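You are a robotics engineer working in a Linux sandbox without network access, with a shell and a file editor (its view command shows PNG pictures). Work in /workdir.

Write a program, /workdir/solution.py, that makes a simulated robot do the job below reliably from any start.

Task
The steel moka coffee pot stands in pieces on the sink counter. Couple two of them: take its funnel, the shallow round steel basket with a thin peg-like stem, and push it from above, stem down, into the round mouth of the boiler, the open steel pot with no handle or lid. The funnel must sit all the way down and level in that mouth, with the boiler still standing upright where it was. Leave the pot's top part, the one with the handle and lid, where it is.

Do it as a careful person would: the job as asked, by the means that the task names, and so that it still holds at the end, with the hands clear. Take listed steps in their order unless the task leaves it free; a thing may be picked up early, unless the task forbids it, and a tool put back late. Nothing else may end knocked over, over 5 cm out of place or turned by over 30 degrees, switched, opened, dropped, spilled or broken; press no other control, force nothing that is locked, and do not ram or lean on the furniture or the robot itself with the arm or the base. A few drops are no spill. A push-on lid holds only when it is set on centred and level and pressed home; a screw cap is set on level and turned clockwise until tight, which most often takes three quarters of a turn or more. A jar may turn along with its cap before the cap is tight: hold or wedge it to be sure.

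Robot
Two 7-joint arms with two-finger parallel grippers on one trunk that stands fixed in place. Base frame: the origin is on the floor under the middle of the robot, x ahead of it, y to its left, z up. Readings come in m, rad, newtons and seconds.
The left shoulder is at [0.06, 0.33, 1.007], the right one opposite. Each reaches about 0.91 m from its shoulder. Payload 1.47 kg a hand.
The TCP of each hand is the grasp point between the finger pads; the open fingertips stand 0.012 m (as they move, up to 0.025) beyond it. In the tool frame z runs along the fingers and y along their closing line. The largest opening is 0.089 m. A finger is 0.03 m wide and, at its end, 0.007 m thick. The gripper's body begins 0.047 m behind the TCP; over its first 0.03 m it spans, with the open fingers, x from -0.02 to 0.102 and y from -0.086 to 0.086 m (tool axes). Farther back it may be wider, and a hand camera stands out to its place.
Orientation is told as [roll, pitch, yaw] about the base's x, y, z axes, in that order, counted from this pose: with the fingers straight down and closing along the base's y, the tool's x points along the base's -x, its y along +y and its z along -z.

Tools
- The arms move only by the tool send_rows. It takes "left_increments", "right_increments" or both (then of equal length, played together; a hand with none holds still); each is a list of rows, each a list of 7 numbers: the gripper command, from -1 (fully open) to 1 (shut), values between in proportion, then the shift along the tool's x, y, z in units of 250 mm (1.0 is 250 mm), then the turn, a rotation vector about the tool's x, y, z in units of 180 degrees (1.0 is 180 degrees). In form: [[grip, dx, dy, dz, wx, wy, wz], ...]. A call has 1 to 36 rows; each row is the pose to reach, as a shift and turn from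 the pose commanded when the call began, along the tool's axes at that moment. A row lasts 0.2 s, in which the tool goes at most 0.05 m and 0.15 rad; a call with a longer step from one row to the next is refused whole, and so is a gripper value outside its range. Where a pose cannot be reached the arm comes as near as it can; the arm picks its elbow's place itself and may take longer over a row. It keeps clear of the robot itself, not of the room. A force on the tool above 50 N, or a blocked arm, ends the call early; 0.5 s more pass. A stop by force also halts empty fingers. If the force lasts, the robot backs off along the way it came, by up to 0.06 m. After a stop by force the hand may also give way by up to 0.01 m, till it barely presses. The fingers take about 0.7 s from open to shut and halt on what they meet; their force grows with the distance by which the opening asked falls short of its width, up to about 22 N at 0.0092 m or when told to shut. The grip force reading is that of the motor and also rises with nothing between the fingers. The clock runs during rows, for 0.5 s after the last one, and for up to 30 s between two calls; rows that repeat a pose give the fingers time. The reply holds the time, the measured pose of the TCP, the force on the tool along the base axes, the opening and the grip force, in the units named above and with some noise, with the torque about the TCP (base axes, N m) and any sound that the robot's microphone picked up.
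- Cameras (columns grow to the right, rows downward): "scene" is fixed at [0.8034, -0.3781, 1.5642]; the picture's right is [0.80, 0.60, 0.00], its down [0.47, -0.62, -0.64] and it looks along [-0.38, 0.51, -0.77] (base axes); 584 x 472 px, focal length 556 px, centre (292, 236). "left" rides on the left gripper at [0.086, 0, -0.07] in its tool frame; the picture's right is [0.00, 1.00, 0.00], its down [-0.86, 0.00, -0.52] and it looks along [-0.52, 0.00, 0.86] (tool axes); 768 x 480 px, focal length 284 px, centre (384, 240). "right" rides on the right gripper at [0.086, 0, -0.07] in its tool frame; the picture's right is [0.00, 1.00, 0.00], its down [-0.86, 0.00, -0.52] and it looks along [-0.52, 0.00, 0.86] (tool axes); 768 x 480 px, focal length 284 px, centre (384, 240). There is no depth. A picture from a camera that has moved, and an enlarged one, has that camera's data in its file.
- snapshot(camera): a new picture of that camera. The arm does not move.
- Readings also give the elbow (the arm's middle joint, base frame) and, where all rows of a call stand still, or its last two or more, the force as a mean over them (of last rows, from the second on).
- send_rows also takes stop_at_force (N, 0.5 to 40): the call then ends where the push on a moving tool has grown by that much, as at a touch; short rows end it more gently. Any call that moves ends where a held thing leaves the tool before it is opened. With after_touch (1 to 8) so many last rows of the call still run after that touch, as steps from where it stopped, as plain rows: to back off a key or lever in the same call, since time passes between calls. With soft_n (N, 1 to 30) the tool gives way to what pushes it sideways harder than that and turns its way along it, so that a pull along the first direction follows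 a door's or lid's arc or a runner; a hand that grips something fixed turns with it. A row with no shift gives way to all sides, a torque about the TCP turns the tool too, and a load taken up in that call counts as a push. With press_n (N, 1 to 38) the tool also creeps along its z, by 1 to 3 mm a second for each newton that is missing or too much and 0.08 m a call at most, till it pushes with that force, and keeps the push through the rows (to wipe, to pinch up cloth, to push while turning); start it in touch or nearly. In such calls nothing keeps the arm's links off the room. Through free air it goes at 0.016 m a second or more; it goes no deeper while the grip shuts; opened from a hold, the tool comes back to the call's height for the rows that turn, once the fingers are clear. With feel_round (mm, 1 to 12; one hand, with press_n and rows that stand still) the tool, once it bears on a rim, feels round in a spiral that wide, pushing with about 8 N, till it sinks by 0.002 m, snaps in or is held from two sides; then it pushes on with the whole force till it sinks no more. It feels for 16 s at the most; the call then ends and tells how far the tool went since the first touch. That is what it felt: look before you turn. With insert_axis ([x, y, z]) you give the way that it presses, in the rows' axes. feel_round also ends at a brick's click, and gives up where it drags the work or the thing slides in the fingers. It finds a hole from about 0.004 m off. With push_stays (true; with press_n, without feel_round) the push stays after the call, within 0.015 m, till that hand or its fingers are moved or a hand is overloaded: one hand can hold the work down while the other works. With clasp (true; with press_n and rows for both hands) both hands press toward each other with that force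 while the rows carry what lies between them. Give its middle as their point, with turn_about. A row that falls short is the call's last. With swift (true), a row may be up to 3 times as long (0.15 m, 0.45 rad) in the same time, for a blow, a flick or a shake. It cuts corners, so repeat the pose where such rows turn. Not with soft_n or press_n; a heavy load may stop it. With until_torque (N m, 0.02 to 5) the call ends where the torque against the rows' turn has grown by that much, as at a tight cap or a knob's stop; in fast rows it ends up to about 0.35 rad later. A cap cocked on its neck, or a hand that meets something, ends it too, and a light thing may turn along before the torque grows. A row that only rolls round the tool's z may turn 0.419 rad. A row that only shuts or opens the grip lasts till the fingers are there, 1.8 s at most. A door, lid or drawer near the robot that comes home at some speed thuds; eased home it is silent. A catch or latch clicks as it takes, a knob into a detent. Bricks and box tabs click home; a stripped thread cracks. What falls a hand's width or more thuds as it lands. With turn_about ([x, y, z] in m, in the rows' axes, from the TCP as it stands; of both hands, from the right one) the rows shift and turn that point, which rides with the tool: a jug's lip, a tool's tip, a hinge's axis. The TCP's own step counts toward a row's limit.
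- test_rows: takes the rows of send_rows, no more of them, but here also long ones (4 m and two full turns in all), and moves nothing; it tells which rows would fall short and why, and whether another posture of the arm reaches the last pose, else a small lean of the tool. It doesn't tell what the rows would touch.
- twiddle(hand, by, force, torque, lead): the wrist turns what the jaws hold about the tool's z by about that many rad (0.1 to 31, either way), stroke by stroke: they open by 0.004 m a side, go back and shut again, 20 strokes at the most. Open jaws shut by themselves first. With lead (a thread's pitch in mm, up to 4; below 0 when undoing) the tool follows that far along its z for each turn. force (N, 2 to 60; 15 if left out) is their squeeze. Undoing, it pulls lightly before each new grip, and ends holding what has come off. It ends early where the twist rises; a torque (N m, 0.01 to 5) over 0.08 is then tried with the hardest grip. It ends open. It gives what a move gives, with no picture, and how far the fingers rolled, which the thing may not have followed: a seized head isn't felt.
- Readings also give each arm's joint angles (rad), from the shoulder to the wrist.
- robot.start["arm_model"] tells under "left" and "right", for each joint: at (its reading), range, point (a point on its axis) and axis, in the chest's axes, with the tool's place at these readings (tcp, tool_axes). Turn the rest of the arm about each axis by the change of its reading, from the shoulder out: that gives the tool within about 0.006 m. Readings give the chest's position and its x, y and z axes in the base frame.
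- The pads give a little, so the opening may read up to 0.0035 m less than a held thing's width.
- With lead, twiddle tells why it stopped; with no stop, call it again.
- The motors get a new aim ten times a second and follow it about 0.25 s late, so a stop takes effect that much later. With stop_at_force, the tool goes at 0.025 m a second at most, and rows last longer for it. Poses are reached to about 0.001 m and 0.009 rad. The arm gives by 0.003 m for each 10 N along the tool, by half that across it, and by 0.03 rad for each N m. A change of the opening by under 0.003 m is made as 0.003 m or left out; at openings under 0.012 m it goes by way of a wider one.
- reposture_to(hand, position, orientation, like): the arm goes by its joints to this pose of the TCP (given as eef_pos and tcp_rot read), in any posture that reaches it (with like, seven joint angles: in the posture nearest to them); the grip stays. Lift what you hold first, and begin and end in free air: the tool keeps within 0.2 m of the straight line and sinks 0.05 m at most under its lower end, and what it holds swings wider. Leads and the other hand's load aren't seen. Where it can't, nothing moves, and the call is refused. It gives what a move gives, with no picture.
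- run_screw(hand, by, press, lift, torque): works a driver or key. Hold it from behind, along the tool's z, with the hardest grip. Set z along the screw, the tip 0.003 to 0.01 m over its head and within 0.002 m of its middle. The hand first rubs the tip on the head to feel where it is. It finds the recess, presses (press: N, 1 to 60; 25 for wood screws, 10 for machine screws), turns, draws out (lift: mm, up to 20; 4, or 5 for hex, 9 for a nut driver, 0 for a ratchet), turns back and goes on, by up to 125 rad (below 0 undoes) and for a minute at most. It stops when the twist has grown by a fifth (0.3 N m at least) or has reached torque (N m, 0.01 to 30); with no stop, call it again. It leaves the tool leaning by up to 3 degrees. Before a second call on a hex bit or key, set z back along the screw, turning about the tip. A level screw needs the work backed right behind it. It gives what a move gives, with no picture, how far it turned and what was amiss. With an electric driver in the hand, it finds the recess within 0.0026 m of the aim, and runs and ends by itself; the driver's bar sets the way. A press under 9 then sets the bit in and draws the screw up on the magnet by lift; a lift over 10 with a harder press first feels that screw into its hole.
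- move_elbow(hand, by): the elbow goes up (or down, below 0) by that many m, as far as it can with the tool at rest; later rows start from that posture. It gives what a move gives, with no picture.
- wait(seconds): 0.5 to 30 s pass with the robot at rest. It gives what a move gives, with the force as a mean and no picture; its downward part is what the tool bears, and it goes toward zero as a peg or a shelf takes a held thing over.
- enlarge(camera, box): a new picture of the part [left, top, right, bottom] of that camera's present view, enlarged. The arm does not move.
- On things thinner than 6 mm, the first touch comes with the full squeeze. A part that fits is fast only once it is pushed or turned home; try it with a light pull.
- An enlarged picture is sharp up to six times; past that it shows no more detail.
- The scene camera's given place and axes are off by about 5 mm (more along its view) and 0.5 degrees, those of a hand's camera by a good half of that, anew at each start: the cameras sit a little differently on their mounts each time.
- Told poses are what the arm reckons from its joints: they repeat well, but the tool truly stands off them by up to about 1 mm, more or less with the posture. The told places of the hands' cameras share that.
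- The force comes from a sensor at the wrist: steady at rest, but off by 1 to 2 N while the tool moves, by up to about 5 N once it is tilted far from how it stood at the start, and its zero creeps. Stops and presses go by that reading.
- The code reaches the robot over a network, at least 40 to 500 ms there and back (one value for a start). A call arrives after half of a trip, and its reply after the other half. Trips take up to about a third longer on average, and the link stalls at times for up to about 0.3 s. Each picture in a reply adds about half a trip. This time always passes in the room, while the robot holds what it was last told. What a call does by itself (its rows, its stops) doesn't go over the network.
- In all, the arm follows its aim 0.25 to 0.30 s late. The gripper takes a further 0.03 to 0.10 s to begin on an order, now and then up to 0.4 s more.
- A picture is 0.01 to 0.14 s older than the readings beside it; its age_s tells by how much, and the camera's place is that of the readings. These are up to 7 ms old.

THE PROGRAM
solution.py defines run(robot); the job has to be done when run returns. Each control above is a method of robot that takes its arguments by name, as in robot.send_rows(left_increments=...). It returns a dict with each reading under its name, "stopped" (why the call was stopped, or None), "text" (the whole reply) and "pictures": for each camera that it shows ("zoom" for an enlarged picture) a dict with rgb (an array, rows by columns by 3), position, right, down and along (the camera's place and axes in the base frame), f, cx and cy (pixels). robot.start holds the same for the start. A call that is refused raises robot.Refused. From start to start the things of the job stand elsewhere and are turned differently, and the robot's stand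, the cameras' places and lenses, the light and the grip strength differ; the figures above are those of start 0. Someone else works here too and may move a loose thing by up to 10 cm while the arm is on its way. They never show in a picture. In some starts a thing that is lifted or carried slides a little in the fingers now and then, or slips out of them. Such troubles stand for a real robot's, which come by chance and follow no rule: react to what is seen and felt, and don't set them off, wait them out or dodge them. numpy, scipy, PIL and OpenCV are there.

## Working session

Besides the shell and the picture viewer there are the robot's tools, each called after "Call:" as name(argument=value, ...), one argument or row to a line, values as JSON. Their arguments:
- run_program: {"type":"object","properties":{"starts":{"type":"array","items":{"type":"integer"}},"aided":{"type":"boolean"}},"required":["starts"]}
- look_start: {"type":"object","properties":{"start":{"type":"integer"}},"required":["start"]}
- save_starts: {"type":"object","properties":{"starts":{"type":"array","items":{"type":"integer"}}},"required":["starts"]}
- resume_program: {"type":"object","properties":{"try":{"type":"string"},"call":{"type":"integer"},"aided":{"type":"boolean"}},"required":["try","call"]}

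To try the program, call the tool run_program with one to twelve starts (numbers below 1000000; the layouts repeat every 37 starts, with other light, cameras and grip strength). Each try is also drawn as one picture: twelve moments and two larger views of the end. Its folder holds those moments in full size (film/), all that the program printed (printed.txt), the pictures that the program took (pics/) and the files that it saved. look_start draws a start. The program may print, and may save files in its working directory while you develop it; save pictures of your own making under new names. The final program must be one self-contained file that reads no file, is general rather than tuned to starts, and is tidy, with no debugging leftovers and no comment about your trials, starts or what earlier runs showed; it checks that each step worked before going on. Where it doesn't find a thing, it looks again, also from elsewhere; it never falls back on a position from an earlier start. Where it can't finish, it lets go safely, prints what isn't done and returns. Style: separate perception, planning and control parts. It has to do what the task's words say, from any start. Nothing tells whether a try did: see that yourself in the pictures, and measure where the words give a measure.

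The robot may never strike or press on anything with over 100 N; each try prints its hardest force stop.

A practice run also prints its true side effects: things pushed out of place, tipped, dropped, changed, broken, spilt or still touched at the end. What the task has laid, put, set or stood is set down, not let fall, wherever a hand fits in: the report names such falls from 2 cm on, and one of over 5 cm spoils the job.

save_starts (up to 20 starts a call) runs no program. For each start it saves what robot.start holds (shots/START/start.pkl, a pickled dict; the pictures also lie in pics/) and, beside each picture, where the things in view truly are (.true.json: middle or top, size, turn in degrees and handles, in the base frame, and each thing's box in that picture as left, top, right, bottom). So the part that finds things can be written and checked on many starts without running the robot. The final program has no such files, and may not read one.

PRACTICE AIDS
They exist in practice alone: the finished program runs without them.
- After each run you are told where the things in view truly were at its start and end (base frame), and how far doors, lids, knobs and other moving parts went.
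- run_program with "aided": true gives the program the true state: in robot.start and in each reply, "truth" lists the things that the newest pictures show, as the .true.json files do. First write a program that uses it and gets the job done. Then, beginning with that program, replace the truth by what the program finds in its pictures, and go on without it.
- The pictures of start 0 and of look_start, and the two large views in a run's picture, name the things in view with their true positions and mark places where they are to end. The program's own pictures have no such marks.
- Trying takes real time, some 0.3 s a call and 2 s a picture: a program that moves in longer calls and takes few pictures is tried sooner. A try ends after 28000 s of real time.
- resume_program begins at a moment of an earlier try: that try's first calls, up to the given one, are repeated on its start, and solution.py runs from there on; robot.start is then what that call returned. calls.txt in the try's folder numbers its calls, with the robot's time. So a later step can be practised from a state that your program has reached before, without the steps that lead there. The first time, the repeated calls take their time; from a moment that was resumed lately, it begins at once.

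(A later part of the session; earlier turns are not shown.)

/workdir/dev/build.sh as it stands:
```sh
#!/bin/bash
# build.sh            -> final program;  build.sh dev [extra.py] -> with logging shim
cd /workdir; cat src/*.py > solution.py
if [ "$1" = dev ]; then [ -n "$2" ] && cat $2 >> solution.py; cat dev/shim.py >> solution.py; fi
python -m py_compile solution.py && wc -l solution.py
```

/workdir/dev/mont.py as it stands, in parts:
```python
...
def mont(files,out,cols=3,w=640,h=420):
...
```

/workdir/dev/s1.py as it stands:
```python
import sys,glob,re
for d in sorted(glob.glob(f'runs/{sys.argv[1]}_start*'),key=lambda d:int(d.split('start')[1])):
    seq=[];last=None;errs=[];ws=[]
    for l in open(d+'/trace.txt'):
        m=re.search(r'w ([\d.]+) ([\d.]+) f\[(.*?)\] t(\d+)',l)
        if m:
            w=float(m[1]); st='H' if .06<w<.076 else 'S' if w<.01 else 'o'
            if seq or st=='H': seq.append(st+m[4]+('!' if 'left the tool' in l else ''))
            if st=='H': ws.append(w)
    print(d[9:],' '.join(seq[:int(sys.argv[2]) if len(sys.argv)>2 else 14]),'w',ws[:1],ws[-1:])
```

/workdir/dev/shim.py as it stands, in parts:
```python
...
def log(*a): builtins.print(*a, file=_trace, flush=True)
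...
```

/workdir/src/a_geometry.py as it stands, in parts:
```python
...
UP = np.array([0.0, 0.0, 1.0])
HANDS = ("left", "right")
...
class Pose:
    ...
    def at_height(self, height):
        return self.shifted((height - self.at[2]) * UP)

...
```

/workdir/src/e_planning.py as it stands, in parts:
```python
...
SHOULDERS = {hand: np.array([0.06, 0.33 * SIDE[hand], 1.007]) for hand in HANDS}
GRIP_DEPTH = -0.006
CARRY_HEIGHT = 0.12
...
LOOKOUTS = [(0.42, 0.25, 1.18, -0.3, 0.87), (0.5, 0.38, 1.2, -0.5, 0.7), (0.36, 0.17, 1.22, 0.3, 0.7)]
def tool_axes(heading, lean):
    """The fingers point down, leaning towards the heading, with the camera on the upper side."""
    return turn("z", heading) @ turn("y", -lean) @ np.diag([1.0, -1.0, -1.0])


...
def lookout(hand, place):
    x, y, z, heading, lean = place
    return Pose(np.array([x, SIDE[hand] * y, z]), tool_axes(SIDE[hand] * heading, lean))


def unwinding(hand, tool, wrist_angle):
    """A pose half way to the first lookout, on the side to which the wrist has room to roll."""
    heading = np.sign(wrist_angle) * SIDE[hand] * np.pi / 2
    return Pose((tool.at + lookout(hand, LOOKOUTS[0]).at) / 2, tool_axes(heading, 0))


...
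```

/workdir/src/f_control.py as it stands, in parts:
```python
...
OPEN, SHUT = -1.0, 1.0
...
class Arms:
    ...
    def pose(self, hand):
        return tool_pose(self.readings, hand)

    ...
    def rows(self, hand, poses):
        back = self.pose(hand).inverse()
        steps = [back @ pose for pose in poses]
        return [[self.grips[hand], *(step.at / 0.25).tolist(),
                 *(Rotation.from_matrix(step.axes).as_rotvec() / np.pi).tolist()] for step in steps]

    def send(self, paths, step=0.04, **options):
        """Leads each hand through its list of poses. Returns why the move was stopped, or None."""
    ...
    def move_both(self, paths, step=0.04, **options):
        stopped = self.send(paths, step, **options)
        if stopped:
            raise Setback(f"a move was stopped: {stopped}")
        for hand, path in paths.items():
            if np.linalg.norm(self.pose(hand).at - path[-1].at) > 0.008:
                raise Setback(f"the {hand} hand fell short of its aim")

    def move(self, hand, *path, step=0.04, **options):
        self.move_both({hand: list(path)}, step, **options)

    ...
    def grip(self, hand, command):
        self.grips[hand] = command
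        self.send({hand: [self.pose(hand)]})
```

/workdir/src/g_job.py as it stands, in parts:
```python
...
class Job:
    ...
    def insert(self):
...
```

```bash
cd /workdir && cat dev/t5.py dev/t1.py dev/t3.py dev/x3.py dev/x2.py; ls runs/010_start0 runs/010_start0/pics | head -120 | tr '\n' ' '
```

```text
import sys; sys.path.insert(0,'dev')
from t1 import *
import glob
V=views('runs/009_start15'); v=V['survey_left'][0]
xs=np.arange(.9,.35,-.001); ys=np.arange(.65,-.35,-.001)
U=v.project(grid(xs,ys,[.85])).reshape(len(xs),len(ys),2).astype(np.float32)
im=cv2.remap(v.rgb[:,:,::-1].copy(),U,None,cv2.INTER_CUBIC)
for x in np.arange(.4,.9,.1): i=int(round((.9-x)*1000)); im[i]=(0,255,0); cv2.putText(im,f'{x:.1f}',(0,i),0,.5,(0,255,255))
for y in np.arange(-.3,.65,.1): j=int(round((.65-y)*1000)); im[:,j]=(0,255,0); cv2.putText(im,f'{y:.1f}',(j,12),0,.5,(0,255,255))
f=sorted(glob.glob('runs/016_start15/pics/*left.png'))
mont([im]+f[-2:],'out/a.jpg',2,1000,560)
import sys,time; sys.path.insert(0,'dev')
exec(open('src/a_geometry.py').read()+open('src/b_perception.py').read())
from data import *; from mont import mont
def views(d):
    L=load(d); s=L['start'][0]; off={a:mount_error(s['pictures'][a],tool_pose(s,a)) for a in HANDS}; off['scene']=np.zeros(3); out={}; tru={}
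    for n,(r,last) in L.items():
        if 'truth' in r: 
            for nm in ['moka funnel','moka pot']:
                if tr(r,nm): tru[nm]=tr(r,nm)
        if n=='start': continue
        p=pic(L,n); cam='scene'
        for a in HANDS:
            if np.linalg.norm(np.array(p['position'])-last[a+'_eef_pos'])<.115: cam=a
        v=View(p,off[cam]); v.rgb=p['rgb']
        out[n]=(v,cam,dict(tru),last)
    return out
RUNS=[f'runs/009_start{s}' for s in [0,6,8,11,14,15,16,21,22,33,2,20]]+['runs/008_start30','runs/008_start34','runs/008_start4']
STEP=.003; TILE=32
def score_map(view,model,rest,xs,ys,blur):
    out=np.zeros((len(xs),len(ys)),np.float32)
    for i in range(0,len(xs),TILE):
        for j in range(0,len(ys),TILE):
            g=grid(xs[i:i+TILE],ys[j:j+TILE],[0.]); m=g.mean(0)
            if view.shows(rest.at+m,-40): out[i:i+TILE,j:j+TILE]=view.match(model,rest.shifted(m),g-m,blur=blur).reshape(len(xs[i:i+TILE]),-1)
    return out
if __name__=='__main__':
  D=[views(d) for d in RUNS]
  xs=np.arange(.25,1.05,STEP); ys=np.arange(-.6,.6,STEP)
  for blur in [1,1.5]:
   for V,d in zip(D,RUNS):
    line=d[-8:]
    for nm,model,h in [('moka funnel',FUNNEL,.936),('moka pot',BOILER,.94)]:
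        T=V['survey_scene'][2]
        if nm not in T: continue
        c=np.array(T[nm]['centre']); near=np.hypot(xs[:,None]-c[0],ys-c[1])<.03
        t=time.time(); tot=0; line+=' | '
        for cam in ['left','right','scene']:
            m=np.max([score_map(V['survey_'+cam][0],model,Pose(h*UP,turn('z',y)),xs,ys,blur) for y in (np.arange(3)*model.period/3 if model is BOILER else [0])],0)
            line+=f' {m[near].max():.2f}/{m[~near].max():.2f}'
            tot=tot+ndimage.maximum_filter(m,9 if cam=='scene' else 5)
        line+=f' S {tot[near].max():.2f}/{tot[~near].max():.2f} {time.time()-t:.1f}s'
    print(line)
import sys; sys.path.insert(0,'dev')
from t2 import *
def draw(v,parts,size=480):
    U=np.concatenate([v.project(p.place(m.edges(p.inverse().place(v.eye))[:,0])) for m,p in parts])
    x0,y0=np.maximum(U.min(0)-25,0).astype(int); x1,y1=(U.max(0)+25).astype(int)
    im=v.rgb[y0:y1,x0:x1,::-1]; k=size/max(im.shape[:2]); im=cv2.resize(im,None,fx=k,fy=k,interpolation=cv2.INTER_CUBIC)
    for u in U: cv2.circle(im,(int((u[0]-x0+.5)*k*16),int((u[1]-y0+.5)*k*16)),18,(0,255,0),-1,cv2.LINE_AA,4)
    return im
if __name__=='__main__':
  ims=[]
  for V in D:
    if 'doneB' not in V: continue
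    v,_,T,_=V['doneB']
    b=fit(v,BOILER,tpose(T['moka pot'],.045).shifted(rng.uniform(-1,1,3)*.003),.015)
    f=fit(v,FUNNEL,Pose(b.pose.at,np.eye(3)),.004,tilt=.03)
    print(np.round((b.pose.at-tpose(T['moka pot'],.045).at)*1e3,1),round(b.score,2),np.round((f.pose.at-.043*f.pose.z-T['moka funnel']['centre'])*1e3,1),round(f.score,2),T['moka funnel']['tilt'],round(np.degrees(angle_between(f.pose.z,UP)),1))
    ims.append(draw(v,[(BOILER,b.pose),(FUNNEL,f.pose)]))
  mont(ims,'out/a.jpg',4,480,480)


def run(robot):
    job = Job(robot); arms = job.arms
    arms.move_both({h: [unwinding(h, arms.pose(h), arms.readings[h + "_joint angles"][6])] for h in HANDS})
    arms.move_both({h: [lookout(h, LOOKOUTS[0])] for h in HANDS})
    for place in [(0.36, 0.3, 1.15, 0.0, 1.9), (0.42, 0.05, 1.2, 0.6, 1.9)]:
        arms.send({"left": [lookout("left", place)]})
        r = robot.snapshot(camera="left"); log(r["truth"])
    log(robot.start["arm_model"])


def resumed(robot):
    robot.start = dict(robot.start)
    robot.start["pictures"] = {h: robot.snapshot(camera=h)["pictures"][h] for h in HANDS}
    job = Job(robot)
    job.hand = min(HANDS, key=lambda h: job.arms.pose(h).at[2])
    job.boiler = Pose(np.array(TRUTH["p"]["centre"]) + 0.045 * UP, np.eye(3))
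    return job
SAVE = True
def run(robot):
    job = resumed(robot); arms = job.arms; hand = job.hand
    for lean in np.radians([35, 20]):
        funnel = job.look_into_boiler()
        arms.grip(hand, 0.6)
        tool = above(hand, funnel.at, 0.0, lean)
        tip = tool.axes @ np.array([-0.015, 0, 0.024]); tip[:2] = 0
        arms.move(hand, tool.shifted(-tip + 0.02 * UP), tool.shifted(-tip - 0.02 * UP), step=0.012)
        arms.grip(hand, 1 - 2 * 0.058 / 0.0888)
        arms.move(hand, job.tool.shifted(0.006 * UP))
        seen = job.eyes.track(hand, FUNNEL, [funnel.shifted(0.006 * UP)], 0.006, 0.004, True)
        job.held = job.tool.inverse() @ seen.pose
        job.hold_over_boiler(0.004, 0.02)
        seen = job.eyes.track(hand, FUNNEL, [job.tool @ job.held], 0.006, 0.004, True)
        arms.touch(hand, 0.01, 3)
        arms.grip(hand, 0.6)
        arms.move(hand, job.tool.shifted(0.05 * UP), step=0.02)
        arms.grip(hand, OPEN)
    funnel = job.look_into_boiler()
runs/010_start0: calls.txt film film.png pics printed.txt solution.py trace.txt  runs/010_start0/pics: 000_left.json 000_left.png 000_right.json 000_right.png 000_scene.json 000_scene.png 004_left.json 004_left.png 005_right.json 005_right.png 006_scene.json 006_scene.png 007_zoom.json 007_zoom.png 008_zoom.json 008_zoom.png 009_zoom.json 009_zoom.png 010_zoom.json 010_zoom.png 011_zoom.json 011_zoom.png 012_zoom.json 012_zoom.png 015_right.json 015_right.png 016_zoom.json 016_zoom.png 017_left.json 017_left.png 018_zoom.json 018_zoom.png 019_scene.json 019_scene.png 020_zoom.json 020_zoom.png 022_right.json 022_right.png 023_zoom.json 023_zoom.png 026_right.json 026_right.png 029_right.json 029_right.png 036_left.json 036_left.png 037_right.json 037_right.png 038_scene.json 038_scene.png 039_zoom.json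 039_zoom.png 040_zoom.json 040_zoom.png 041_zoom.json 041_zoom.png 042_zoom.json 042_zoom.png 043_zoom.json 043_zoom.png 044_zoom.json 044_zoom.png 045_zoom.json 045_zoom.png 046_zoom.json 046_zoom.png 048_zoom.json 048_zoom.png 049_zoom.json 049_zoom.png 050_zoom.json 050_zoom.png 051_zoom.json 051_zoom.png 052_zoom.json 052_zoom.png 053_zoom.json 053_zoom.png 054_zoom.json 054_zoom.png 057_left.json 057_left.png 058_right.json 058_right.png 059_scene.json 059_scene.png 060_zoom.json 060_zoom.png 061_zoom.json 061_zoom.png 062_zoom.json 062_zoom.png 063_zoom.json 063_zoom.png 064_zoom.json 064_zoom.png 065_zoom.json 065_zoom.png 066_zoom.json 066_zoom.png 067_zoom.json 067_zoom.png 068_zoom.json 068_zoom.png 070_zoom.json 070_zoom.png 071_zoom.json 071_zoom.png 072_zoom.json 072_zoom.png 
```

```bash
cd /workdir && cat dev/mont.py && python - <<'E'
import sys; sys.path.insert(0,'dev')
from mont import mont
import cv2, numpy as np
d='runs/010_start0/pics/'
ims=[cv2.imread(d+n) for n in ['036_left.png','057_left.png','078_left.png','038_scene.png']]
ims=[(255*(i/255.)**.6).astype(np.uint8) for i in ims]
mont(ims,'out/a.jpg',2,768,480)
E
```

```text
import sys,cv2,numpy as np
def mont(files,out,cols=3,w=640,h=420):
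    ims=[]
    for f in files:
        im=cv2.imread(f) if isinstance(f,str) else f
        s=min(w/im.shape[1],h/im.shape[0]); im=cv2.resize(im,None,fx=s,fy=s,interpolation=cv2.INTER_AREA)
        c=np.zeros((h,w,3),np.uint8); c[:im.shape[0],:im.shape[1]]=im[:h,:w]
        if isinstance(f,str): cv2.putText(c,f[-28:],(3,14),0,.45,(0,255,0),1)
        ims.append(c)
    while len(ims)%cols: ims.append(ims[0]*0)
    cv2.imwrite(out,np.vstack([np.hstack(ims[j:j+cols]) for j in range(0,len(ims),cols)]))
if __name__=='__main__':
    mont(sys.argv[3:],sys.argv[1],int(sys.argv[2]))
```

View /workdir/out/a.jpg

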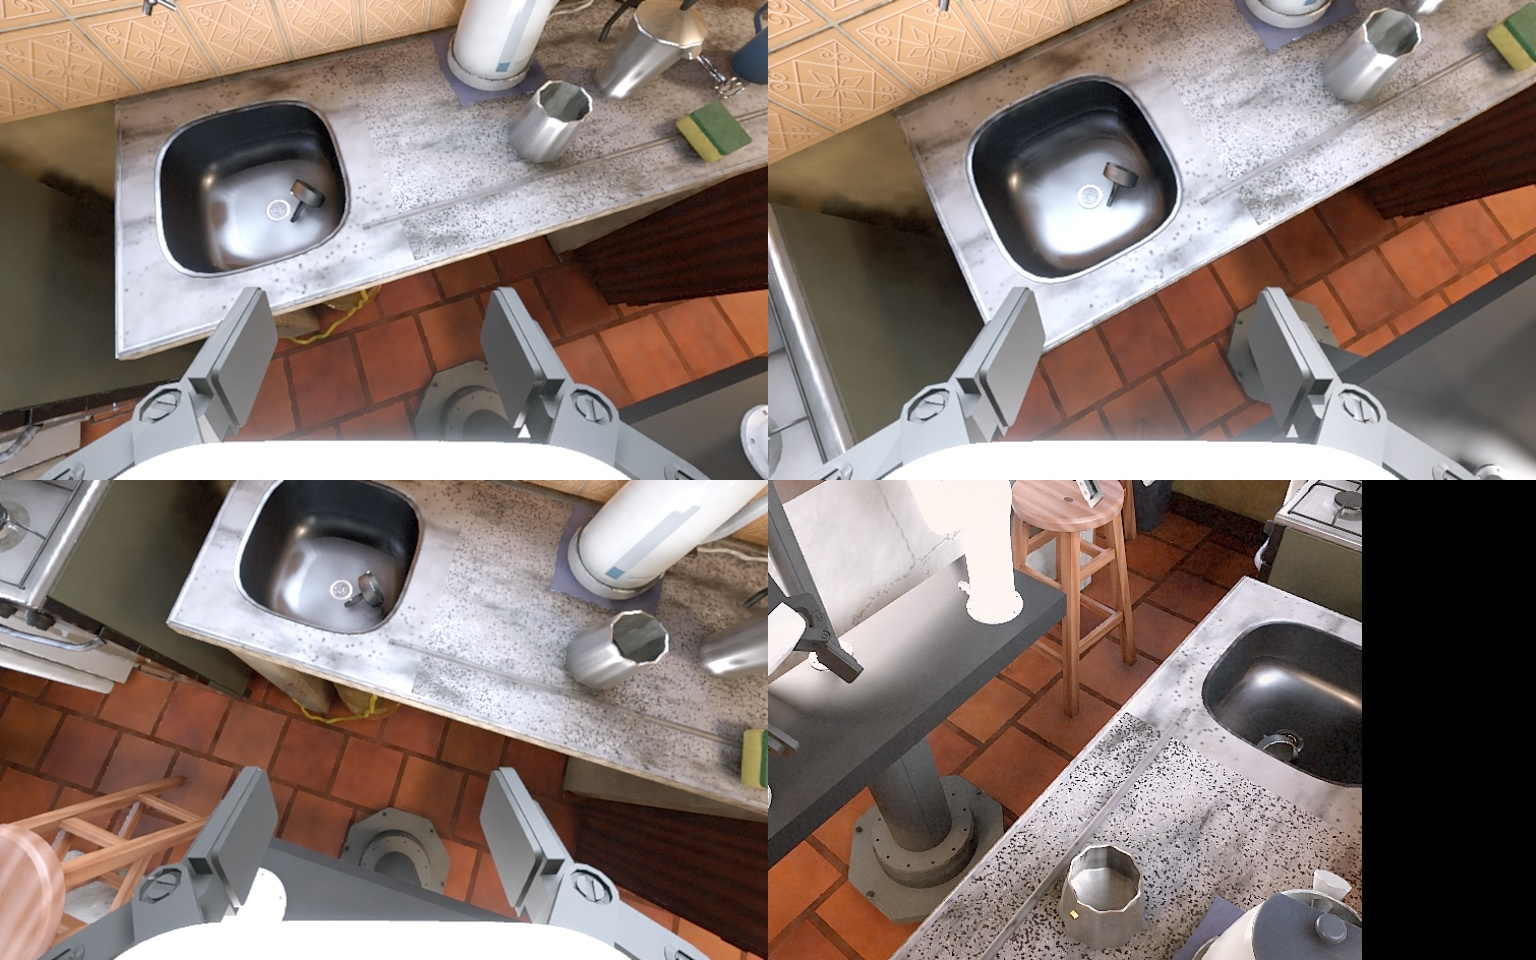

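```bash
cd /workdir && sed -i 's/^GRIP_DEPTH = -0.006/GRIP_DEPTH = -0.001/' src/e_planning.py && dev/build.sh dev
```

```text
757 solution.py
```

Call:
run_program(
  starts=[100,101,102,103,104,105,106,107,108,109,110,111],
  aided=true,
)

```text
start 100: the program ran to its end; ended at 64 s after 50 calls; force stops 0; side effects: none; picture: runs/017_start100/film.png
truly, at the start (base frame, m): moka funnel middle [0.708, 0.238, 0.893], turned 41.0 degrees; moka pot middle [0.708, 0.045, 0.895], turned -72.0 degrees; sponge middle [0.631, -0.329, 0.87]
truly, at the end (base frame, m): moka funnel middle [0.709, 0.044, 0.897], turned 27.0 degrees; sponge middle [0.631, -0.329, 0.87]; moka lid middle [0.8, -0.25, 0.976], turned to -0.0 degrees (shut 0.0, open 100.0)
truly, parts that move: moka lid turns from 0 (shut) to 100 (open) degrees: -0 at the start, -0 to -0 on the way, -0 at the end; kettle lid turns from 0 (shut) to 82 (open) degrees: -0 at the start, -0 to -0 on the way, -0 at the end; kettle switch turns from 0 (shut) to 14 (open) degrees: 0 at the start, 0 to 0 on the way, 0 at the end

start 101: the program ran to its end; ended at 62 s after 50 calls; force stops 0; side effects: none; picture: runs/017_start101/film.png
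truly, at the start (base frame, m): moka funnel middle [0.673, 0.112, 0.893], turned 15.0 degrees; moka pot middle [0.702, -0.072, 0.895], turned 104.0 degrees
truly, at the end (base frame, m): moka funnel middle [0.705, -0.071, 0.897], turned -3.0 degrees; moka lid middle [0.75, -0.4, 0.976], turned to -0.0 degrees (shut 0.0, open 100.0); sponge middle [0.581, -0.479, 0.87]; moka pot middle [0.702, -0.072, 0.895], turned 104.0 degrees
truly, parts that move: moka lid turns from 0 (shut) to 100 (open) degrees: -0 at the start, -0 to -0 on the way, -0 at the end; kettle switch turns from 0 (shut) to 14 (open) degrees: 0 at the start, 0 to 0 on the way, 0 at the end; kettle lid turns from 0 (shut) to 82 (open) degrees: -0 at the start, -0 to -0 on the way, -0 at the end; sink tap turns from 0 (shut) to 120 (open) degrees: 0 at the start, 0 to 0 on the way, 0 at the end

start 102: the program ran to its end; ended at 56 s after 57 calls; force stops 0; side effects: none; picture: runs/017_start102/film.png
truly, at the start (base frame, m): moka funnel middle [0.733, 0.108, 0.893], turned 41.0 degrees; moka pot middle [0.6, -0.073, 0.895], turned 70.0 degrees; moka lid middle [0.65, -0.4, 0.976], turned to -0.0 degrees (shut 0.0, open 100.0); sponge middle [0.481, -0.479, 0.87]; kettle lid middle [0.784, -0.178, 1.065], turned to -0.0 degrees (shut 0.0, open 82.0); moka top middle [0.675, -0.4, 0.909], turned 0.0 degrees
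truly, at the end (base frame, m): moka funnel middle [0.601, -0.075, 0.897], turned 33.0 degrees; moka lid middle [0.65, -0.4, 0.976], turned to -0.0 degrees (shut 0.0, open 100.0); kettle lid middle [0.784, -0.178, 1.065], turned to -0.0 degrees (shut 0.0, open 82.0); sponge middle [0.481, -0.479, 0.87]; moka pot middle [0.6, -0.073, 0.895], turned 70.0 degrees; moka top middle [0.675, -0.4, 0.909], turned 0.0 degrees; sink tap middle [0.803, 0.36, 1.053], turned to 0.0 degrees (shut 0.0, open 120.0); electric kettle middle [0.789, -0.205, 0.966], turned -80.0 degrees
truly, parts that move: moka lid turns from 0 (shut) to 100 (open) degrees: -0 at the start, -0 to -0 on the way, -0 at the end; kettle lid turns from 0 (shut) to 82 (open) degrees: -0 at the start, -0 to -0 on the way, -0 at the end; sink tap turns from 0 (shut) to 120 (open) degrees: 0 at the start, 0 to 0 on the way, 0 at the end; kettle switch turns from 0 (shut) to 14 (open) degrees: 0 at the start, 0 to 0 on the way, 0 at the end

start 103: the program ran to its end; ended at 48 s after 50 calls; force stops 0; side effects: none; picture: runs/017_start103/film.png
truly, at the start (base frame, m): moka funnel middle [0.737, 0.108, 0.893], turned 170.0 degrees; moka pot middle [0.629, -0.06, 0.895], turned 95.0 degrees; sponge middle [0.531, -0.429, 0.87]; moka lid middle [0.7, -0.35, 0.976], turned to -0.0 degrees (shut 0.0, open 100.0); moka top middle [0.725, -0.35, 0.909], turned 0.0 degrees
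truly, at the end (base frame, m): moka funnel middle [0.629, -0.06, 0.897], turned 156.0 degrees; moka lid middle [0.7, -0.35, 0.976], turned to -0.0 degrees (shut 0.0, open 100.0); sponge middle [0.531, -0.429, 0.87]; moka pot middle [0.629, -0.06, 0.895], turned 95.0 degrees; moka top middle [0.725, -0.35, 0.909], turned 0.0 degrees; kettle lid middle [0.834, -0.128, 1.065], turned to -0.0 degrees (shut 0.0, open 82.0)
truly, parts that move: moka lid turns from 0 (shut) to 100 (open) degrees: -0 at the start, -0 to -0 on the way, -0 at the end; kettle lid turns from 0 (shut) to 82 (open) degrees: -0 at the start, -0 to -0 on the way, -0 at the end; kettle switch turns from 0 (shut) to 14 (open) degrees: 0 at the start, 0 to 0 on the way, 0 at the end

start 104: the program ran to its end; ended at 51 s after 50 calls; force stops 0; side effects: none; picture: runs/017_start104/film.png
truly, at the start (base frame, m): moka funnel middle [0.595, 0.02, 0.893], turned -70.0 degrees; sink tap middle [0.653, 0.31, 1.053], turned to 0.0 degrees (shut 0.0, open 120.0); moka pot middle [0.432, -0.042, 0.895], turned 163.0 degrees; kettle lid middle [0.634, -0.228, 1.065], turned to -0.0 degrees (shut 0.0, open 82.0); electric kettle middle [0.639, -0.255, 0.966], turned -80.0 degrees; moka lid middle [0.5, -0.45, 0.976], turned to -0.0 degrees (shut 0.0, open 100.0); kettle base middle [0.632, -0.224, 0.862], turned -80.0 degrees; blue cloth middle [0.63, -0.225, 0.851], its own corners [[0.527, -0.325, 0.851], [0.724, -0.33, 0.851], [0.73, -0.132, 0.853], [0.533, -0.126, 0.851]], 100% lying open; moka top middle [0.525, -0.45, 0.909], turned 0.0 degrees; kettle switch middle [0.652, -0.327, 0.889], turned to 0.0 degrees (shut 0.0, open 14.0)
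truly, at the end (base frame, m): moka funnel middle [0.431, -0.043, 0.897], turned -83.0 degrees; kettle lid middle [0.634, -0.228, 1.065], turned to -0.0 degrees (shut 0.0, open 82.0); sink tap middle [0.653, 0.31, 1.053], turned to 0.0 degrees (shut 0.0, open 120.0); moka lid middle [0.5, -0.45, 0.976], turned to -0.0 degrees (shut 0.0, open 100.0); electric kettle middle [0.639, -0.255, 0.966], turned -80.0 degrees; moka top middle [0.525, -0.45, 0.909], turned 0.0 degrees; moka pot middle [0.432, -0.042, 0.895], turned 163.0 degrees; kettle switch middle [0.652, -0.327, 0.889], turned to 0.0 degrees (shut 0.0, open 14.0); kettle base middle [0.632, -0.224, 0.862], turned -80.0 degrees; blue cloth middle [0.63, -0.225, 0.851], its own corners [[0.527, -0.325, 0.851], [0.724, -0.33, 0.851], [0.73, -0.132, 0.853], [0.533, -0.126, 0.851]], 100% lying open; sponge middle [0.331, -0.529, 0.87]; kettle base plug middle [0.738, -0.51, 1.0], turned -90.0 degrees
truly, parts that move: sink tap turns from 0 (shut) to 120 (open) degrees: 0 at the start, 0 to 0 on the way, 0 at the end; kettle lid turns from 0 (shut) to 82 (open) degrees: -0 at the start, -0 to -0 on the way, -0 at the end; moka lid turns from 0 (shut) to 100 (open) degrees: -0 at the start, -0 to -0 on the way, -0 at the end; kettle switch turns from 0 (shut) to 14 (open) degrees: 0 at the start, 0 to 0 on the way, 0 at the end

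start 105: the program ran to its end; ended at 53 s after 50 calls; force stops 0; side effects: none; picture: runs/017_start105/film.png
truly, at the start (base frame, m): moka funnel middle [0.727, 0.167, 0.893], turned 29.0 degrees; moka pot top [0.639, -0.039, 0.854], turned 156.0 degrees; sponge middle [0.531, -0.329, 0.87]; moka pot middle [0.639, -0.039, 0.895], turned 156.0 degrees; moka lid middle [0.7, -0.25, 0.976], turned to -0.0 degrees (shut 0.0, open 100.0); moka top middle [0.725, -0.25, 0.909], turned 0.0 degrees
truly, at the end (base frame, m): moka funnel middle [0.639, -0.037, 0.897], turned 10.0 degrees; sponge middle [0.531, -0.329, 0.87]; moka lid middle [0.7, -0.25, 0.976], turned to -0.0 degrees (shut 0.0, open 100.0); moka top middle [0.725, -0.25, 0.909], turned 0.0 degrees; moka pot middle [0.639, -0.039, 0.895], turned 156.0 degrees
truly, parts that move: moka lid turns from 0 (shut) to 100 (open) degrees: -0 at the start, -0 to -0 on the way, -0 at the end; kettle lid turns from 0 (shut) to 82 (open) degrees: -0 at the start, -0 to -0 on the way, -0 at the end; kettle switch turns from 0 (shut) to 14 (open) degrees: 0 at the start, 0 to 0 on the way, 0 at the end

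start 106: the program ran to its end; ended at 51 s after 50 calls; force stops 0; side effects: none; picture: runs/017_start106/film.png
truly, at the start (base frame, m): moka funnel middle [0.851, 0.096, 0.893], turned -114.0 degrees; moka pot top [0.654, -0.182, 0.856], turned 91.0 degrees; moka pot middle [0.655, -0.182, 0.897], turned 91.0 degrees; sponge middle [0.581, -0.429, 0.87]; moka lid middle [0.75, -0.35, 0.976], turned to -0.0 degrees (shut 0.0, open 100.0); moka top middle [0.775, -0.35, 0.909], turned 0.0 degrees
truly, at the end (base frame, m): moka funnel middle [0.659, -0.182, 0.899], turned -141.0 degrees; moka pot middle [0.655, -0.182, 0.897], turned 91.0 degrees; sponge middle [0.581, -0.429, 0.87]; moka lid middle [0.75, -0.35, 0.976], turned to -0.0 degrees (shut 0.0, open 100.0)
truly, parts that move: moka lid turns from 0 (shut) to 100 (open) degrees: -0 at the start, -0 to -0 on the way, -0 at the end; kettle lid turns from 0 (shut) to 82 (open) degrees: -0 at the start, -0 to -0 on the way, -0 at the end; kettle switch turns from 0 (shut) to 14 (open) degrees: 0 at the start, 0 to 0 on the way, 0 at the end

start 107: the program ran to its end; ended at 56 s after 49 calls; force stops 0; side effects: none; picture: runs/017_start107/film.png
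truly, at the start (base frame, m): moka funnel middle [0.771, 0.055, 0.893], turned 103.0 degrees; moka pot top [0.667, -0.294, 0.854], turned 18.0 degrees; moka pot middle [0.667, -0.294, 0.895], turned 18.0 degrees; sponge middle [0.581, -0.529, 0.87]; moka lid middle [0.75, -0.45, 0.976], turned to -0.0 degrees (shut 0.0, open 100.0)
truly, at the end (base frame, m): moka funnel middle [0.669, -0.292, 0.897], turned 70.0 degrees; moka pot top [0.667, -0.294, 0.854], turned 18.0 degrees; moka pot middle [0.667, -0.294, 0.895], turned 18.0 degrees; moka lid middle [0.75, -0.45, 0.976], turned to -0.0 degrees (shut 0.0, open 100.0); sponge middle [0.581, -0.529, 0.87]
truly, parts that move: moka lid turns from 0 (shut) to 100 (open) degrees: -0 at the start, -0 to -0 on the way, -0 at the end; kettle lid turns from 0 (shut) to 82 (open) degrees: -0 at the start, -0 to -0 on the way, -0 at the end; kettle switch turns from 0 (shut) to 14 (open) degrees: 0 at the start, 0 to 0 on the way, 0 at the end; sink tap turns from 0 (shut) to 120 (open) degrees: 0 at the start, 0 to 0 on the way, 0 at the end

start 108: the program ran to its end; ended at 56 s after 49 calls; force stops 0; side effects: none; picture: runs/017_start108/film.png
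truly, at the start (base frame, m): moka funnel middle [0.758, 0.088, 0.893], turned 20.0 degrees; moka pot middle [0.748, -0.3, 0.895], turned 82.0 degrees; sponge middle [0.631, -0.529, 0.87]
truly, at the end (base frame, m): moka funnel middle [0.749, -0.301, 0.897], turned -16.0 degrees; moka pot top [0.748, -0.3, 0.854], turned 83.0 degrees; moka pot middle [0.748, -0.3, 0.895], turned 83.0 degrees
truly, parts that move: moka lid turns from 0 (shut) to 100 (open) degrees: -0 at the start, -0 to -0 on the way, -0 at the end; kettle lid turns from 0 (shut) to 82 (open) degrees: -0 at the start, -0 to -0 on the way, -0 at the end; kettle switch turns from 0 (shut) to 14 (open) degrees: 0 at the start, 0 to 0 on the way, 0 at the end; sink tap turns from 0 (shut) to 120 (open) degrees: 0 at the start, 0 to 0 on the way, 0 at the end

start 109: the program ran to its end; ended at 55 s after 50 calls; force stops 0; side effects: none; picture: runs/017_start109/film.png
truly, at the start (base frame, m): moka funnel middle [0.77, 0.211, 0.893], turned 15.0 degrees; moka pot middle [0.707, 0.058, 0.895], turned -137.0 degrees
truly, at the end (base frame, m): moka funnel middle [0.708, 0.057, 0.897], turned -3.0 degrees; sponge middle [0.631, -0.379, 0.87]; moka lid middle [0.8, -0.3, 0.976], turned to -0.0 degrees (shut 0.0, open 100.0)
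truly, parts that move: moka lid turns from 0 (shut) to 100 (open) degrees: -0 at the start, -0 to -0 on the way, -0 at the end; kettle lid turns from 0 (shut) to 82 (open) degrees: -0 at the start, -0 to -0 on the way, -0 at the end; kettle switch turns from 0 (shut) to 14 (open) degrees: 0 at the start, 0 to 0 on the way, 0 at the end

start 110: the program ran to its end; ended at 50 s after 50 calls; force stops 0; side effects: none; picture: runs/017_start110/film.png
truly, at the start (base frame, m): moka funnel middle [0.652, -0.032, 0.893], turned -107.0 degrees; moka pot middle [0.659, -0.166, 0.895], turned 81.0 degrees; sponge middle [0.531, -0.479, 0.87]; moka lid middle [0.7, -0.4, 0.976], turned to -0.0 degrees (shut 0.0, open 100.0)
truly, at the end (base frame, m): moka funnel middle [0.661, -0.165, 0.897], turned -118.0 degrees; moka pot top [0.659, -0.166, 0.854], turned 81.0 degrees; moka lid middle [0.7, -0.4, 0.976], turned to -0.0 degrees (shut 0.0, open 100.0); moka pot middle [0.659, -0.166, 0.895], turned 81.0 degrees; sponge middle [0.531, -0.479, 0.87]; moka top middle [0.725, -0.4, 0.909], turned 0.0 degrees; kettle lid middle [0.834, -0.178, 1.065], turned to -0.0 degrees (shut 0.0, open 82.0)
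truly, parts that move: moka lid turns from 0 (shut) to 100 (open) degrees: -0 at the start, -0 to -0 on the way, -0 at the end; kettle lid turns from 0 (shut) to 82 (open) degrees: -0 at the start, -0 to -0 on the way, -0 at the end; kettle switch turns from 0 (shut) to 14 (open) degrees: 0 at the start, 0 to 0 on the way, 0 at the end; sink tap turns from 0 (shut) to 120 (open) degrees: 0 at the start, 0 to 0 on the way, 0 at the end

start 111: the program ran to its end; ended at 67 s after 50 calls; force stops 0; side effects: none; picture: runs/017_start111/film.png
truly, at the start (base frame, m): moka funnel middle [0.673, 0.134, 0.893], turned -71.0 degrees; moka pot top [0.673, -0.131, 0.854], turned -10.0 degrees; moka pot middle [0.673, -0.131, 0.895], turned -10.0 degrees; sponge middle [0.581, -0.429, 0.87]; moka lid middle [0.75, -0.35, 0.976], turned to -0.0 degrees (shut 0.0, open 100.0); moka top middle [0.775, -0.35, 0.909], turned 0.0 degrees; front right burner knob middle [0.446, 0.935, 0.785], turned to 0.0 degrees (shut 0.0, open 160.0)
truly, at the end (base frame, m): moka funnel middle [0.675, -0.13, 0.897], turned -93.0 degrees; sponge middle [0.581, -0.429, 0.87]; moka lid middle [0.75, -0.35, 0.976], turned to -0.0 degrees (shut 0.0, open 100.0); moka pot middle [0.673, -0.131, 0.895], turned -10.0 degrees
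truly, parts that move: moka lid turns from 0 (shut) to 100 (open) degrees: -0 at the start, -0 to -0 on the way, -0 at the end; front right burner knob turns from 0 (shut) to 160 (open) degrees: 0 at the start, 0 to 0 on the way, 0 at the end; kettle lid turns from 0 (shut) to 82 (open) degrees: -0 at the start, -0 to -0 on the way, -0 at the end; kettle switch turns from 0 (shut) to 14 (open) degrees: 0 at the start, 0 to 0 on the way, 0 at the end; sink tap turns from 0 (shut) to 120 (open) degrees: 0 at the start, 0 to 0 on the way, 0 at the end
```

```bash
cd /workdir && python dev/s1.py 017 20; grep -h PRINT runs/017_*/trace.txt | grep -v sits; cat runs/017_start102/trace.txt | cut -c1-190 | sed -n 12,60p
```

```text
start100 H1 H1 H0 H1 H1 H0 o0 o0 S0 S0 S0 S0 o0 o0 o0 o0 w [0.0717] [0.0717]
start101 H0 H0 H4 H0 H0 H0 o0 o0 S0 S0 S0 S0 o0 o0 o0 o0 w [0.0673] [0.0673]
start102 H0 H0 H0 H2 H2 H2 H0 H0 H0 o0 o0 S0 S0 S0 S0 o0 o0 o0 o0 w [0.0695] [0.0673]
start103 H0 H0 H0 H0 H0 H1 o1 o1 S1 S1 S0 S0 o0 o0 o0 o0 w [0.0712] [0.0712]
start104 H0 H0 H0 H1 H1 H1 o0 o0 S0 S0 S1 S0 o0 o0 o0 o0 w [0.0716] [0.0716]
start105 H0 H0 H0 H0 H0 H0 o0 o0 S0 S0 S0 S0 o0 o0 o0 o0 w [0.072] [0.072]
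start106 H0 H0 H1 H1 H1 H1 o1 o1 S1 S1 S1 S1 o1 o1 o1 o1 w [0.0713] [0.0713]
start107 H0 H0 H1 H1 H1 H1 o0 o0 S0 S0 S0 S0 o0 o0 o0 o0 w [0.0669] [0.0669]
start108 H0 H1 H1 H1 H1 H1 o0 o0 S0 S0 S1 S0 o0 o0 o0 o0 w [0.0707] [0.0695]
start109 H0 H0 H0 H0 H0 H0 o1 o1 S1 S1 S0 S0 o0 o0 o0 o0 w [0.0667] [0.0667]
start110 H0 H1 H1 H1 H1 H1 o0 o0 S0 S0 S1 S0 o0 o0 o0 o0 w [0.0721] [0.0721]
start111 H1 H1 H0 H0 H0 H0 o1 o1 S1 S1 S1 S1 o1 o1 o1 o1 w [0.0712] [0.0712]
PRINT depth 0.023233235487629234 True tilt 0.7916207566101666
PRINT depth 0.023450139634048184 True tilt 0.4526875996847845
PRINT depth 0.023587296437366234 True tilt 0.939767264350069
PRINT depth 0.02243860690176369 True tilt 1.2896195690982823
PRINT depth 0.0237579061557891 True tilt 0.6043516372712009
PRINT depth 0.022990633370126856 True tilt 0.8601009995922019
PRINT depth 0.023095396809164725 True tilt 1.8834879654113101
PRINT depth 0.023560456213768677 True tilt 0.33393659861073244
PRINT depth 0.022722943807251483 True tilt 1.3358038467792657
PRINT depth 0.02341124967314867 True tilt 1.248118610495381
PRINT depth 0.02436784962125449 True tilt 2.959933182472643
PRINT depth 0.0233266576357124 True tilt 1.6782501190582115
12 t=13.2 r 10 [ 0.3612 -0.5003  1.2002] F [-1.5, -0.7, -0.4] w 0.0889 0.1 f[0.733, 0.108, 0.893] t0 p[0.6, -0.073, 0.895] t0  
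    14 see left boiler 0.98 [ 0.5979 -0.0738  0.9403] tilt 0.0 err [-2.1 -0.8  0.3]
    16 see right boiler 0.83 [ 0.5979 -0.0716  0.9393] tilt 0.0 err [-2.1  1.4 -0.7]
    18 see scene boiler 0.81 [ 0.5994 -0.066   0.9485] tilt 0.0 err [-0.6  7.   8.5]
19 t=16.9 l 6 [0.7304 0.1077 1.0565] F [0.5, 1.1, -0.7] w 0.0889 0.0 f[0.733, 0.108, 0.893] t0 p[0.6, -0.073, 0.895] t0  
    21 see left funnel 0.91 [0.7312 0.1069 0.9359] tilt 0.0 err [-1.8 -1.1 -0.1]
22 t=19.9 l 6 [0.7319 0.1077 0.9758] F [0.3, 0.9, -0.6] w 0.0889 0.1 f[0.733, 0.108, 0.893] t0 p[0.6, -0.073, 0.895] t0  
    23 see left funnel 0.71 [0.7316 0.1068 0.9355] tilt 0.0 err [-1.4 -1.2 -0.5]
24 t=21.3 l 3 [0.7321 0.1069 0.9368] F [0.3, 1.2, -0.3] w 0.0889 0.0 f[0.733, 0.108, 0.893] t0 p[0.6, -0.073, 0.895] t0  
25 t=23.1 l 1 [0.732  0.1069 0.9369] F [0.1, 1.0, -0.4] w 0.0695 22.9 f[0.733, 0.108, 0.893] t0 p[0.6, -0.073, 0.895] t0  
    26 see left funnel 0.69 [0.7316 0.107  0.9359] tilt 0.3 err [-1.2 -1.1 -0.1]
27 t=24.9 l 5 [0.7318 0.1079 1.0561] F [0.8, 1.2, -1.1] w 0.0695 23.0 f[0.733, 0.109, 1.012] t0 p[0.6, -0.073, 0.895] t0  
    28 see left funnel 0.64 [0.7313 0.1078 1.0551] tilt 0.2 err [-1.6 -1.2  0.1]
29 t=28.0 l 7 [ 0.5994 -0.0731  1.0619] F [0.1, 0.7, -0.9] w 0.0695 23.1 f[0.601, -0.073, 1.018] t0 p[0.6, -0.073, 0.895] t0  
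    30 see left funnel 0.75 [ 0.5995 -0.0727  1.0612] tilt 1.1 err [-2.1 -1.3  0.2]
    32 see right boiler 0.88 [ 0.5981 -0.0717  0.9393] tilt 0.0 err [-1.9  1.3 -0.7]
33 t=30.7 l 5 [ 0.5976 -0.0749  0.972 ] F [-0.2, 0.9, -1.1] w 0.0673 21.3 f[0.6, -0.073, 0.928] t2 p[0.6, -0.073, 0.895] t0  
    34 see left funnel 0.77 [ 0.597  -0.0745  0.9705] tilt 1.4 err [-2.  -1.2 -0.4]
    36 see right boiler 0.55 [ 0.5981 -0.0718  0.9393] tilt 0.0 err [-1.9  1.2 -0.7]
37 t=33.4 l 9 [ 0.5978 -0.0746  0.965 ] F [0.2, 1.3, 0.5] w 0.0673 20.8 f[0.6, -0.073, 0.92] t2 p[0.6, -0.073, 0.895] t0 stopped in row 8 (left hand): the force on the tool changed by as muc
38 t=35.0 l 1 [ 0.5966 -0.0751  0.9655] F [-0.1, 0.7, -0.6] w 0.0673 20.9 f[0.599, -0.074, 0.921] t2 p[0.6, -0.073, 0.895] t0  
    39 see left funnel 0.77 [ 0.5963 -0.0748  0.9642] tilt 1.4 err [-1.7 -0.6  0.2]
40 t=36.2 l 1 [ 0.5985 -0.0748  0.9719] F [-0.2, 0.6, -0.8] w 0.0673 21.3 f[0.6, -0.074, 0.927] t0 p[0.6, -0.073, 0.895] t0  
    41 see left funnel 0.77 [ 0.598  -0.0742  0.9701] tilt 0.1 err [-2.1 -1.3  0.1]
    43 see right boiler 0.51 [ 0.5982 -0.0718  0.9393] tilt 0.0 err [-1.8  1.2 -0.7]
44 t=39.0 l 9 [ 0.5987 -0.0741  0.964 ] F [0.0, 1.2, 0.2] w 0.0673 21.0 f[0.6, -0.073, 0.92] t0 p[0.6, -0.073, 0.895] t0 stopped in row 8 (left hand): the force on the tool changed by as muc
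45 t=39.7 l 1 [ 0.5985 -0.0741  0.9644] F [0.1, 0.8, -0.7] w 0.0673 20.9 f[0.6, -0.073, 0.92] t0 p[0.6, -0.073, 0.895] t0  
    46 see left funnel 0.75 [ 0.5983 -0.0735  0.9634] tilt 0.2 err [-1.6 -0.6  0.4]
47 t=41.0 l 1 [ 0.5986 -0.074   0.965 ] F [0.2, 1.0, -0.6] w 0.0885 0.0 f[0.601, -0.075, 0.897] t0 p[0.6, -0.073, 0.895] t0  
48 t=42.4 l 4 [ 0.5977 -0.0746  1.0159] F [-0.2, 0.5, -0.9] w 0.0885 0.1 f[0.601, -0.075, 0.897] t0 p[0.6, -0.073, 0.895] t0  
    49 see left boiler 0.86 [ 0.5981 -0.0734  0.9395] tilt 0.0 err [-1.9 -0.4 -0.5]
    49 see left funnel 0.83 [ 0.5994 -0.0752  0.9395] tilt 0.5 err [-1.6 -0.6 -0.5]
50 t=44.1 l 1 [ 0.598  -0.0744  1.0155] F [-0.1, 0.5, -0.8] w 0.0 18.4 f[0.601, -0.075, 0.897] t0 p[0.6, -0.073, 0.895] t0  
51 t=45.9 l 6 [ 0.598  -0.0741  0.9583] F [-0.6, 1.0, -0.5] w 0.0 18.4 f[0.601, -0.075, 0.897] t0 p[0.6, -0.073, 0.895] t0  
52 t=48.7 l 13 [ 0.5983 -0.0743  0.9446] F [0.2, 0.7, 0.2] w 0.0 19.0 f[0.601, -0.075, 0.897] t0 p[0.6, -0.073, 0.895] t0 stopped in row 11 (left hand): the force on the tool changed by as m
53 t=49.9 l 3 [ 0.5981 -0.0731  1.0033] F [0.0, 0.7, -0.7] w 0.0 19.4 f[0.601, -0.075, 0.897] t0 p[0.6, -0.073, 0.895] t0  
54 t=51.3 l 1 [ 0.5979 -0.0738  1.0042] F [-0.1, 0.9, -0.7] w 0.0889 0.0 f[0.601, -0.075, 0.897] t0 p[0.6, -0.073, 0.895] t0  
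55 t=52.5 l 3 [ 0.5975 -0.0736  1.0142] F [0.1, 1.1, -0.5] w 0.0889 0.1 f[0.601, -0.075, 0.897] t0 p[0.6, -0.073, 0.895] t0  
    56 see left boiler 0.86 [ 0.5984 -0.0733  0.9396] tilt 0.0 err [-1.6 -0.3 -0.4]
    56 see left funnel 0.84 [ 0.5999 -0.075   0.9396] tilt 0.9 err [-1.8 -0.3 -0.4]
PRINT depth 0.023587296437366234 True tilt 0.939767264350069
PRINT The funnel sits all the way down and level in the boiler.
57 t=55.7 l 11 [0.4195 0.2507 1.1802] F [0.3, 1.8, -1.0] w 0.0889 0.1 f[0.601, -0.075, 0.897] t0 p[0.6, -0.073, 0.895] t0  
57 t=55.7 r 11 [ 0.4202 -0.2497  1.1801] F [-1.6, -1.1, 0.1] w 0.0889 0.0 f[0.601, -0.075, 0.897] t0 p[0.6, -0.073, 0.895] t0  
```

```bash
cd /workdir && cat > dev/x4.py <<'E'


def run(robot):
    job = Job(robot); arms = job.arms
    arms.move_both({h: [unwinding(h, arms.pose(h), arms.readings[h + "_joint angles"][6])] for h in HANDS})
    arms.move_both({h: [lookout(h, LOOKOUTS[0])] for h in HANDS})
    log({h: arms.readings[h + "_joint angles"] for h in HANDS})
    arms.move("right", Pose(np.array([0.5, -0.12, 1.12]), tool_axes(1.5, 1.75)))
    for heading in (0, 1.57):
        arms.move("left", Pose(np.array([0.5, 0.25, 1.05]), tool_axes(heading, 0)))
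        robot.snapshot(camera="right"); log(arms.readings["left_joint angles"])
    arms.grip("left", SHUT)
    c = np.array([0.645, 0.343, 0])
    for heading, d in ((1.57, np.array([0, -1., 0])), (0.785, np.array([-.707, -.707, 0])), (0, np.array([-1., 0, 0]))):
        arms.move("left", Pose(c + 0.95 * UP + .03 * d, tool_axes(heading, 0)))
        for o in (0.0, 0.05, 0.08, 0.10, 0.115, 0.13):
            arms.move("left", Pose(c + o * d + 0.9 * UP, tool_axes(heading, 0)))
            st = arms.send({"left": [arms.pose("left").at_height(0.72)]}, 0.006, stop_at_force=4)
            log("PROBE", heading, o, arms.pose("left").at[2] - .0245, arms.readings["left_force"], arms.readings["left_moment"])
            arms.send({"left": [arms.pose("left").at_height(0.9)]})
    r = robot.test_rows(left_increments=arms.rows("left", [Pose(np.array([1.2, .3, 1.0]), tool_axes(0, 0)), Pose(np.array([.5, .3, 1.0]), tool_axes(0, 0))]))
    log(r)
    r = robot.test_rows(left_increments=arms.rows("left", [Pose(np.array([.5, .3, 1.0]), tool_axes(0, 0))]))
    log(r)
E
dev/build.sh dev dev/x4.py
```

```text
781 solution.py
```

Call:
run_program(
  starts=[15],
  aided=true,
)

```text
start 15: the program ran to its end; ended at 212 s after 67 calls; force stops 0; side effects: none; picture: runs/018_start15/film.png
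truly, at the start (base frame, m): moka funnel middle [0.739, 0.016, 0.893], turned 3.0 degrees; moka pot middle [0.579, -0.024, 0.895], turned -17.0 degrees; moka lid middle [0.65, -0.4, 0.976], turned to -0.0 degrees (shut 0.0, open 100.0); kettle lid middle [0.784, -0.178, 1.065], turned to -0.0 degrees (shut 0.0, open 82.0); sponge middle [0.481, -0.479, 0.87]
truly, at the end (base frame, m): moka funnel middle [0.739, 0.016, 0.893], turned 3.0 degrees; moka pot middle [0.579, -0.024, 0.895], turned -17.0 degrees; kettle lid middle [0.784, -0.178, 1.065], turned to -0.0 degrees (shut 0.0, open 82.0); sink tap middle [0.803, 0.36, 1.053], turned to 0.0 degrees (shut 0.0, open 120.0); moka lid middle [0.65, -0.4, 0.976], turned to -0.0 degrees (shut 0.0, open 100.0); electric kettle middle [0.789, -0.205, 0.966], turned -80.0 degrees; kettle base middle [0.782, -0.174, 0.862], turned -80.0 degrees; blue cloth middle [0.78, -0.175, 0.851], its own corners [[0.677, -0.275, 0.851], [0.874, -0.28, 0.851], [0.88, -0.082, 0.853], [0.683, -0.076, 0.851]], 100% lying open; moka top middle [0.675, -0.4, 0.909], turned 0.0 degrees; kettle switch middle [0.802, -0.277, 0.889], turned to 0.0 degrees (shut 0.0, open 14.0)
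truly, parts that move: moka lid turns from 0 (shut) to 100 (open) degrees: -0 at the start, -0 to -0 on the way, -0 at the end; kettle lid turns from 0 (shut) to 82 (open) degrees: -0 at the start, -0 to -0 on the way, -0 at the end; sink tap turns from 0 (shut) to 120 (open) degrees: 0 at the start, 0 to 0 on the way, 0 at the end; kettle switch turns from 0 (shut) to 14 (open) degrees: 0 at the start, 0 to 0 on the way, 0 at the end
```

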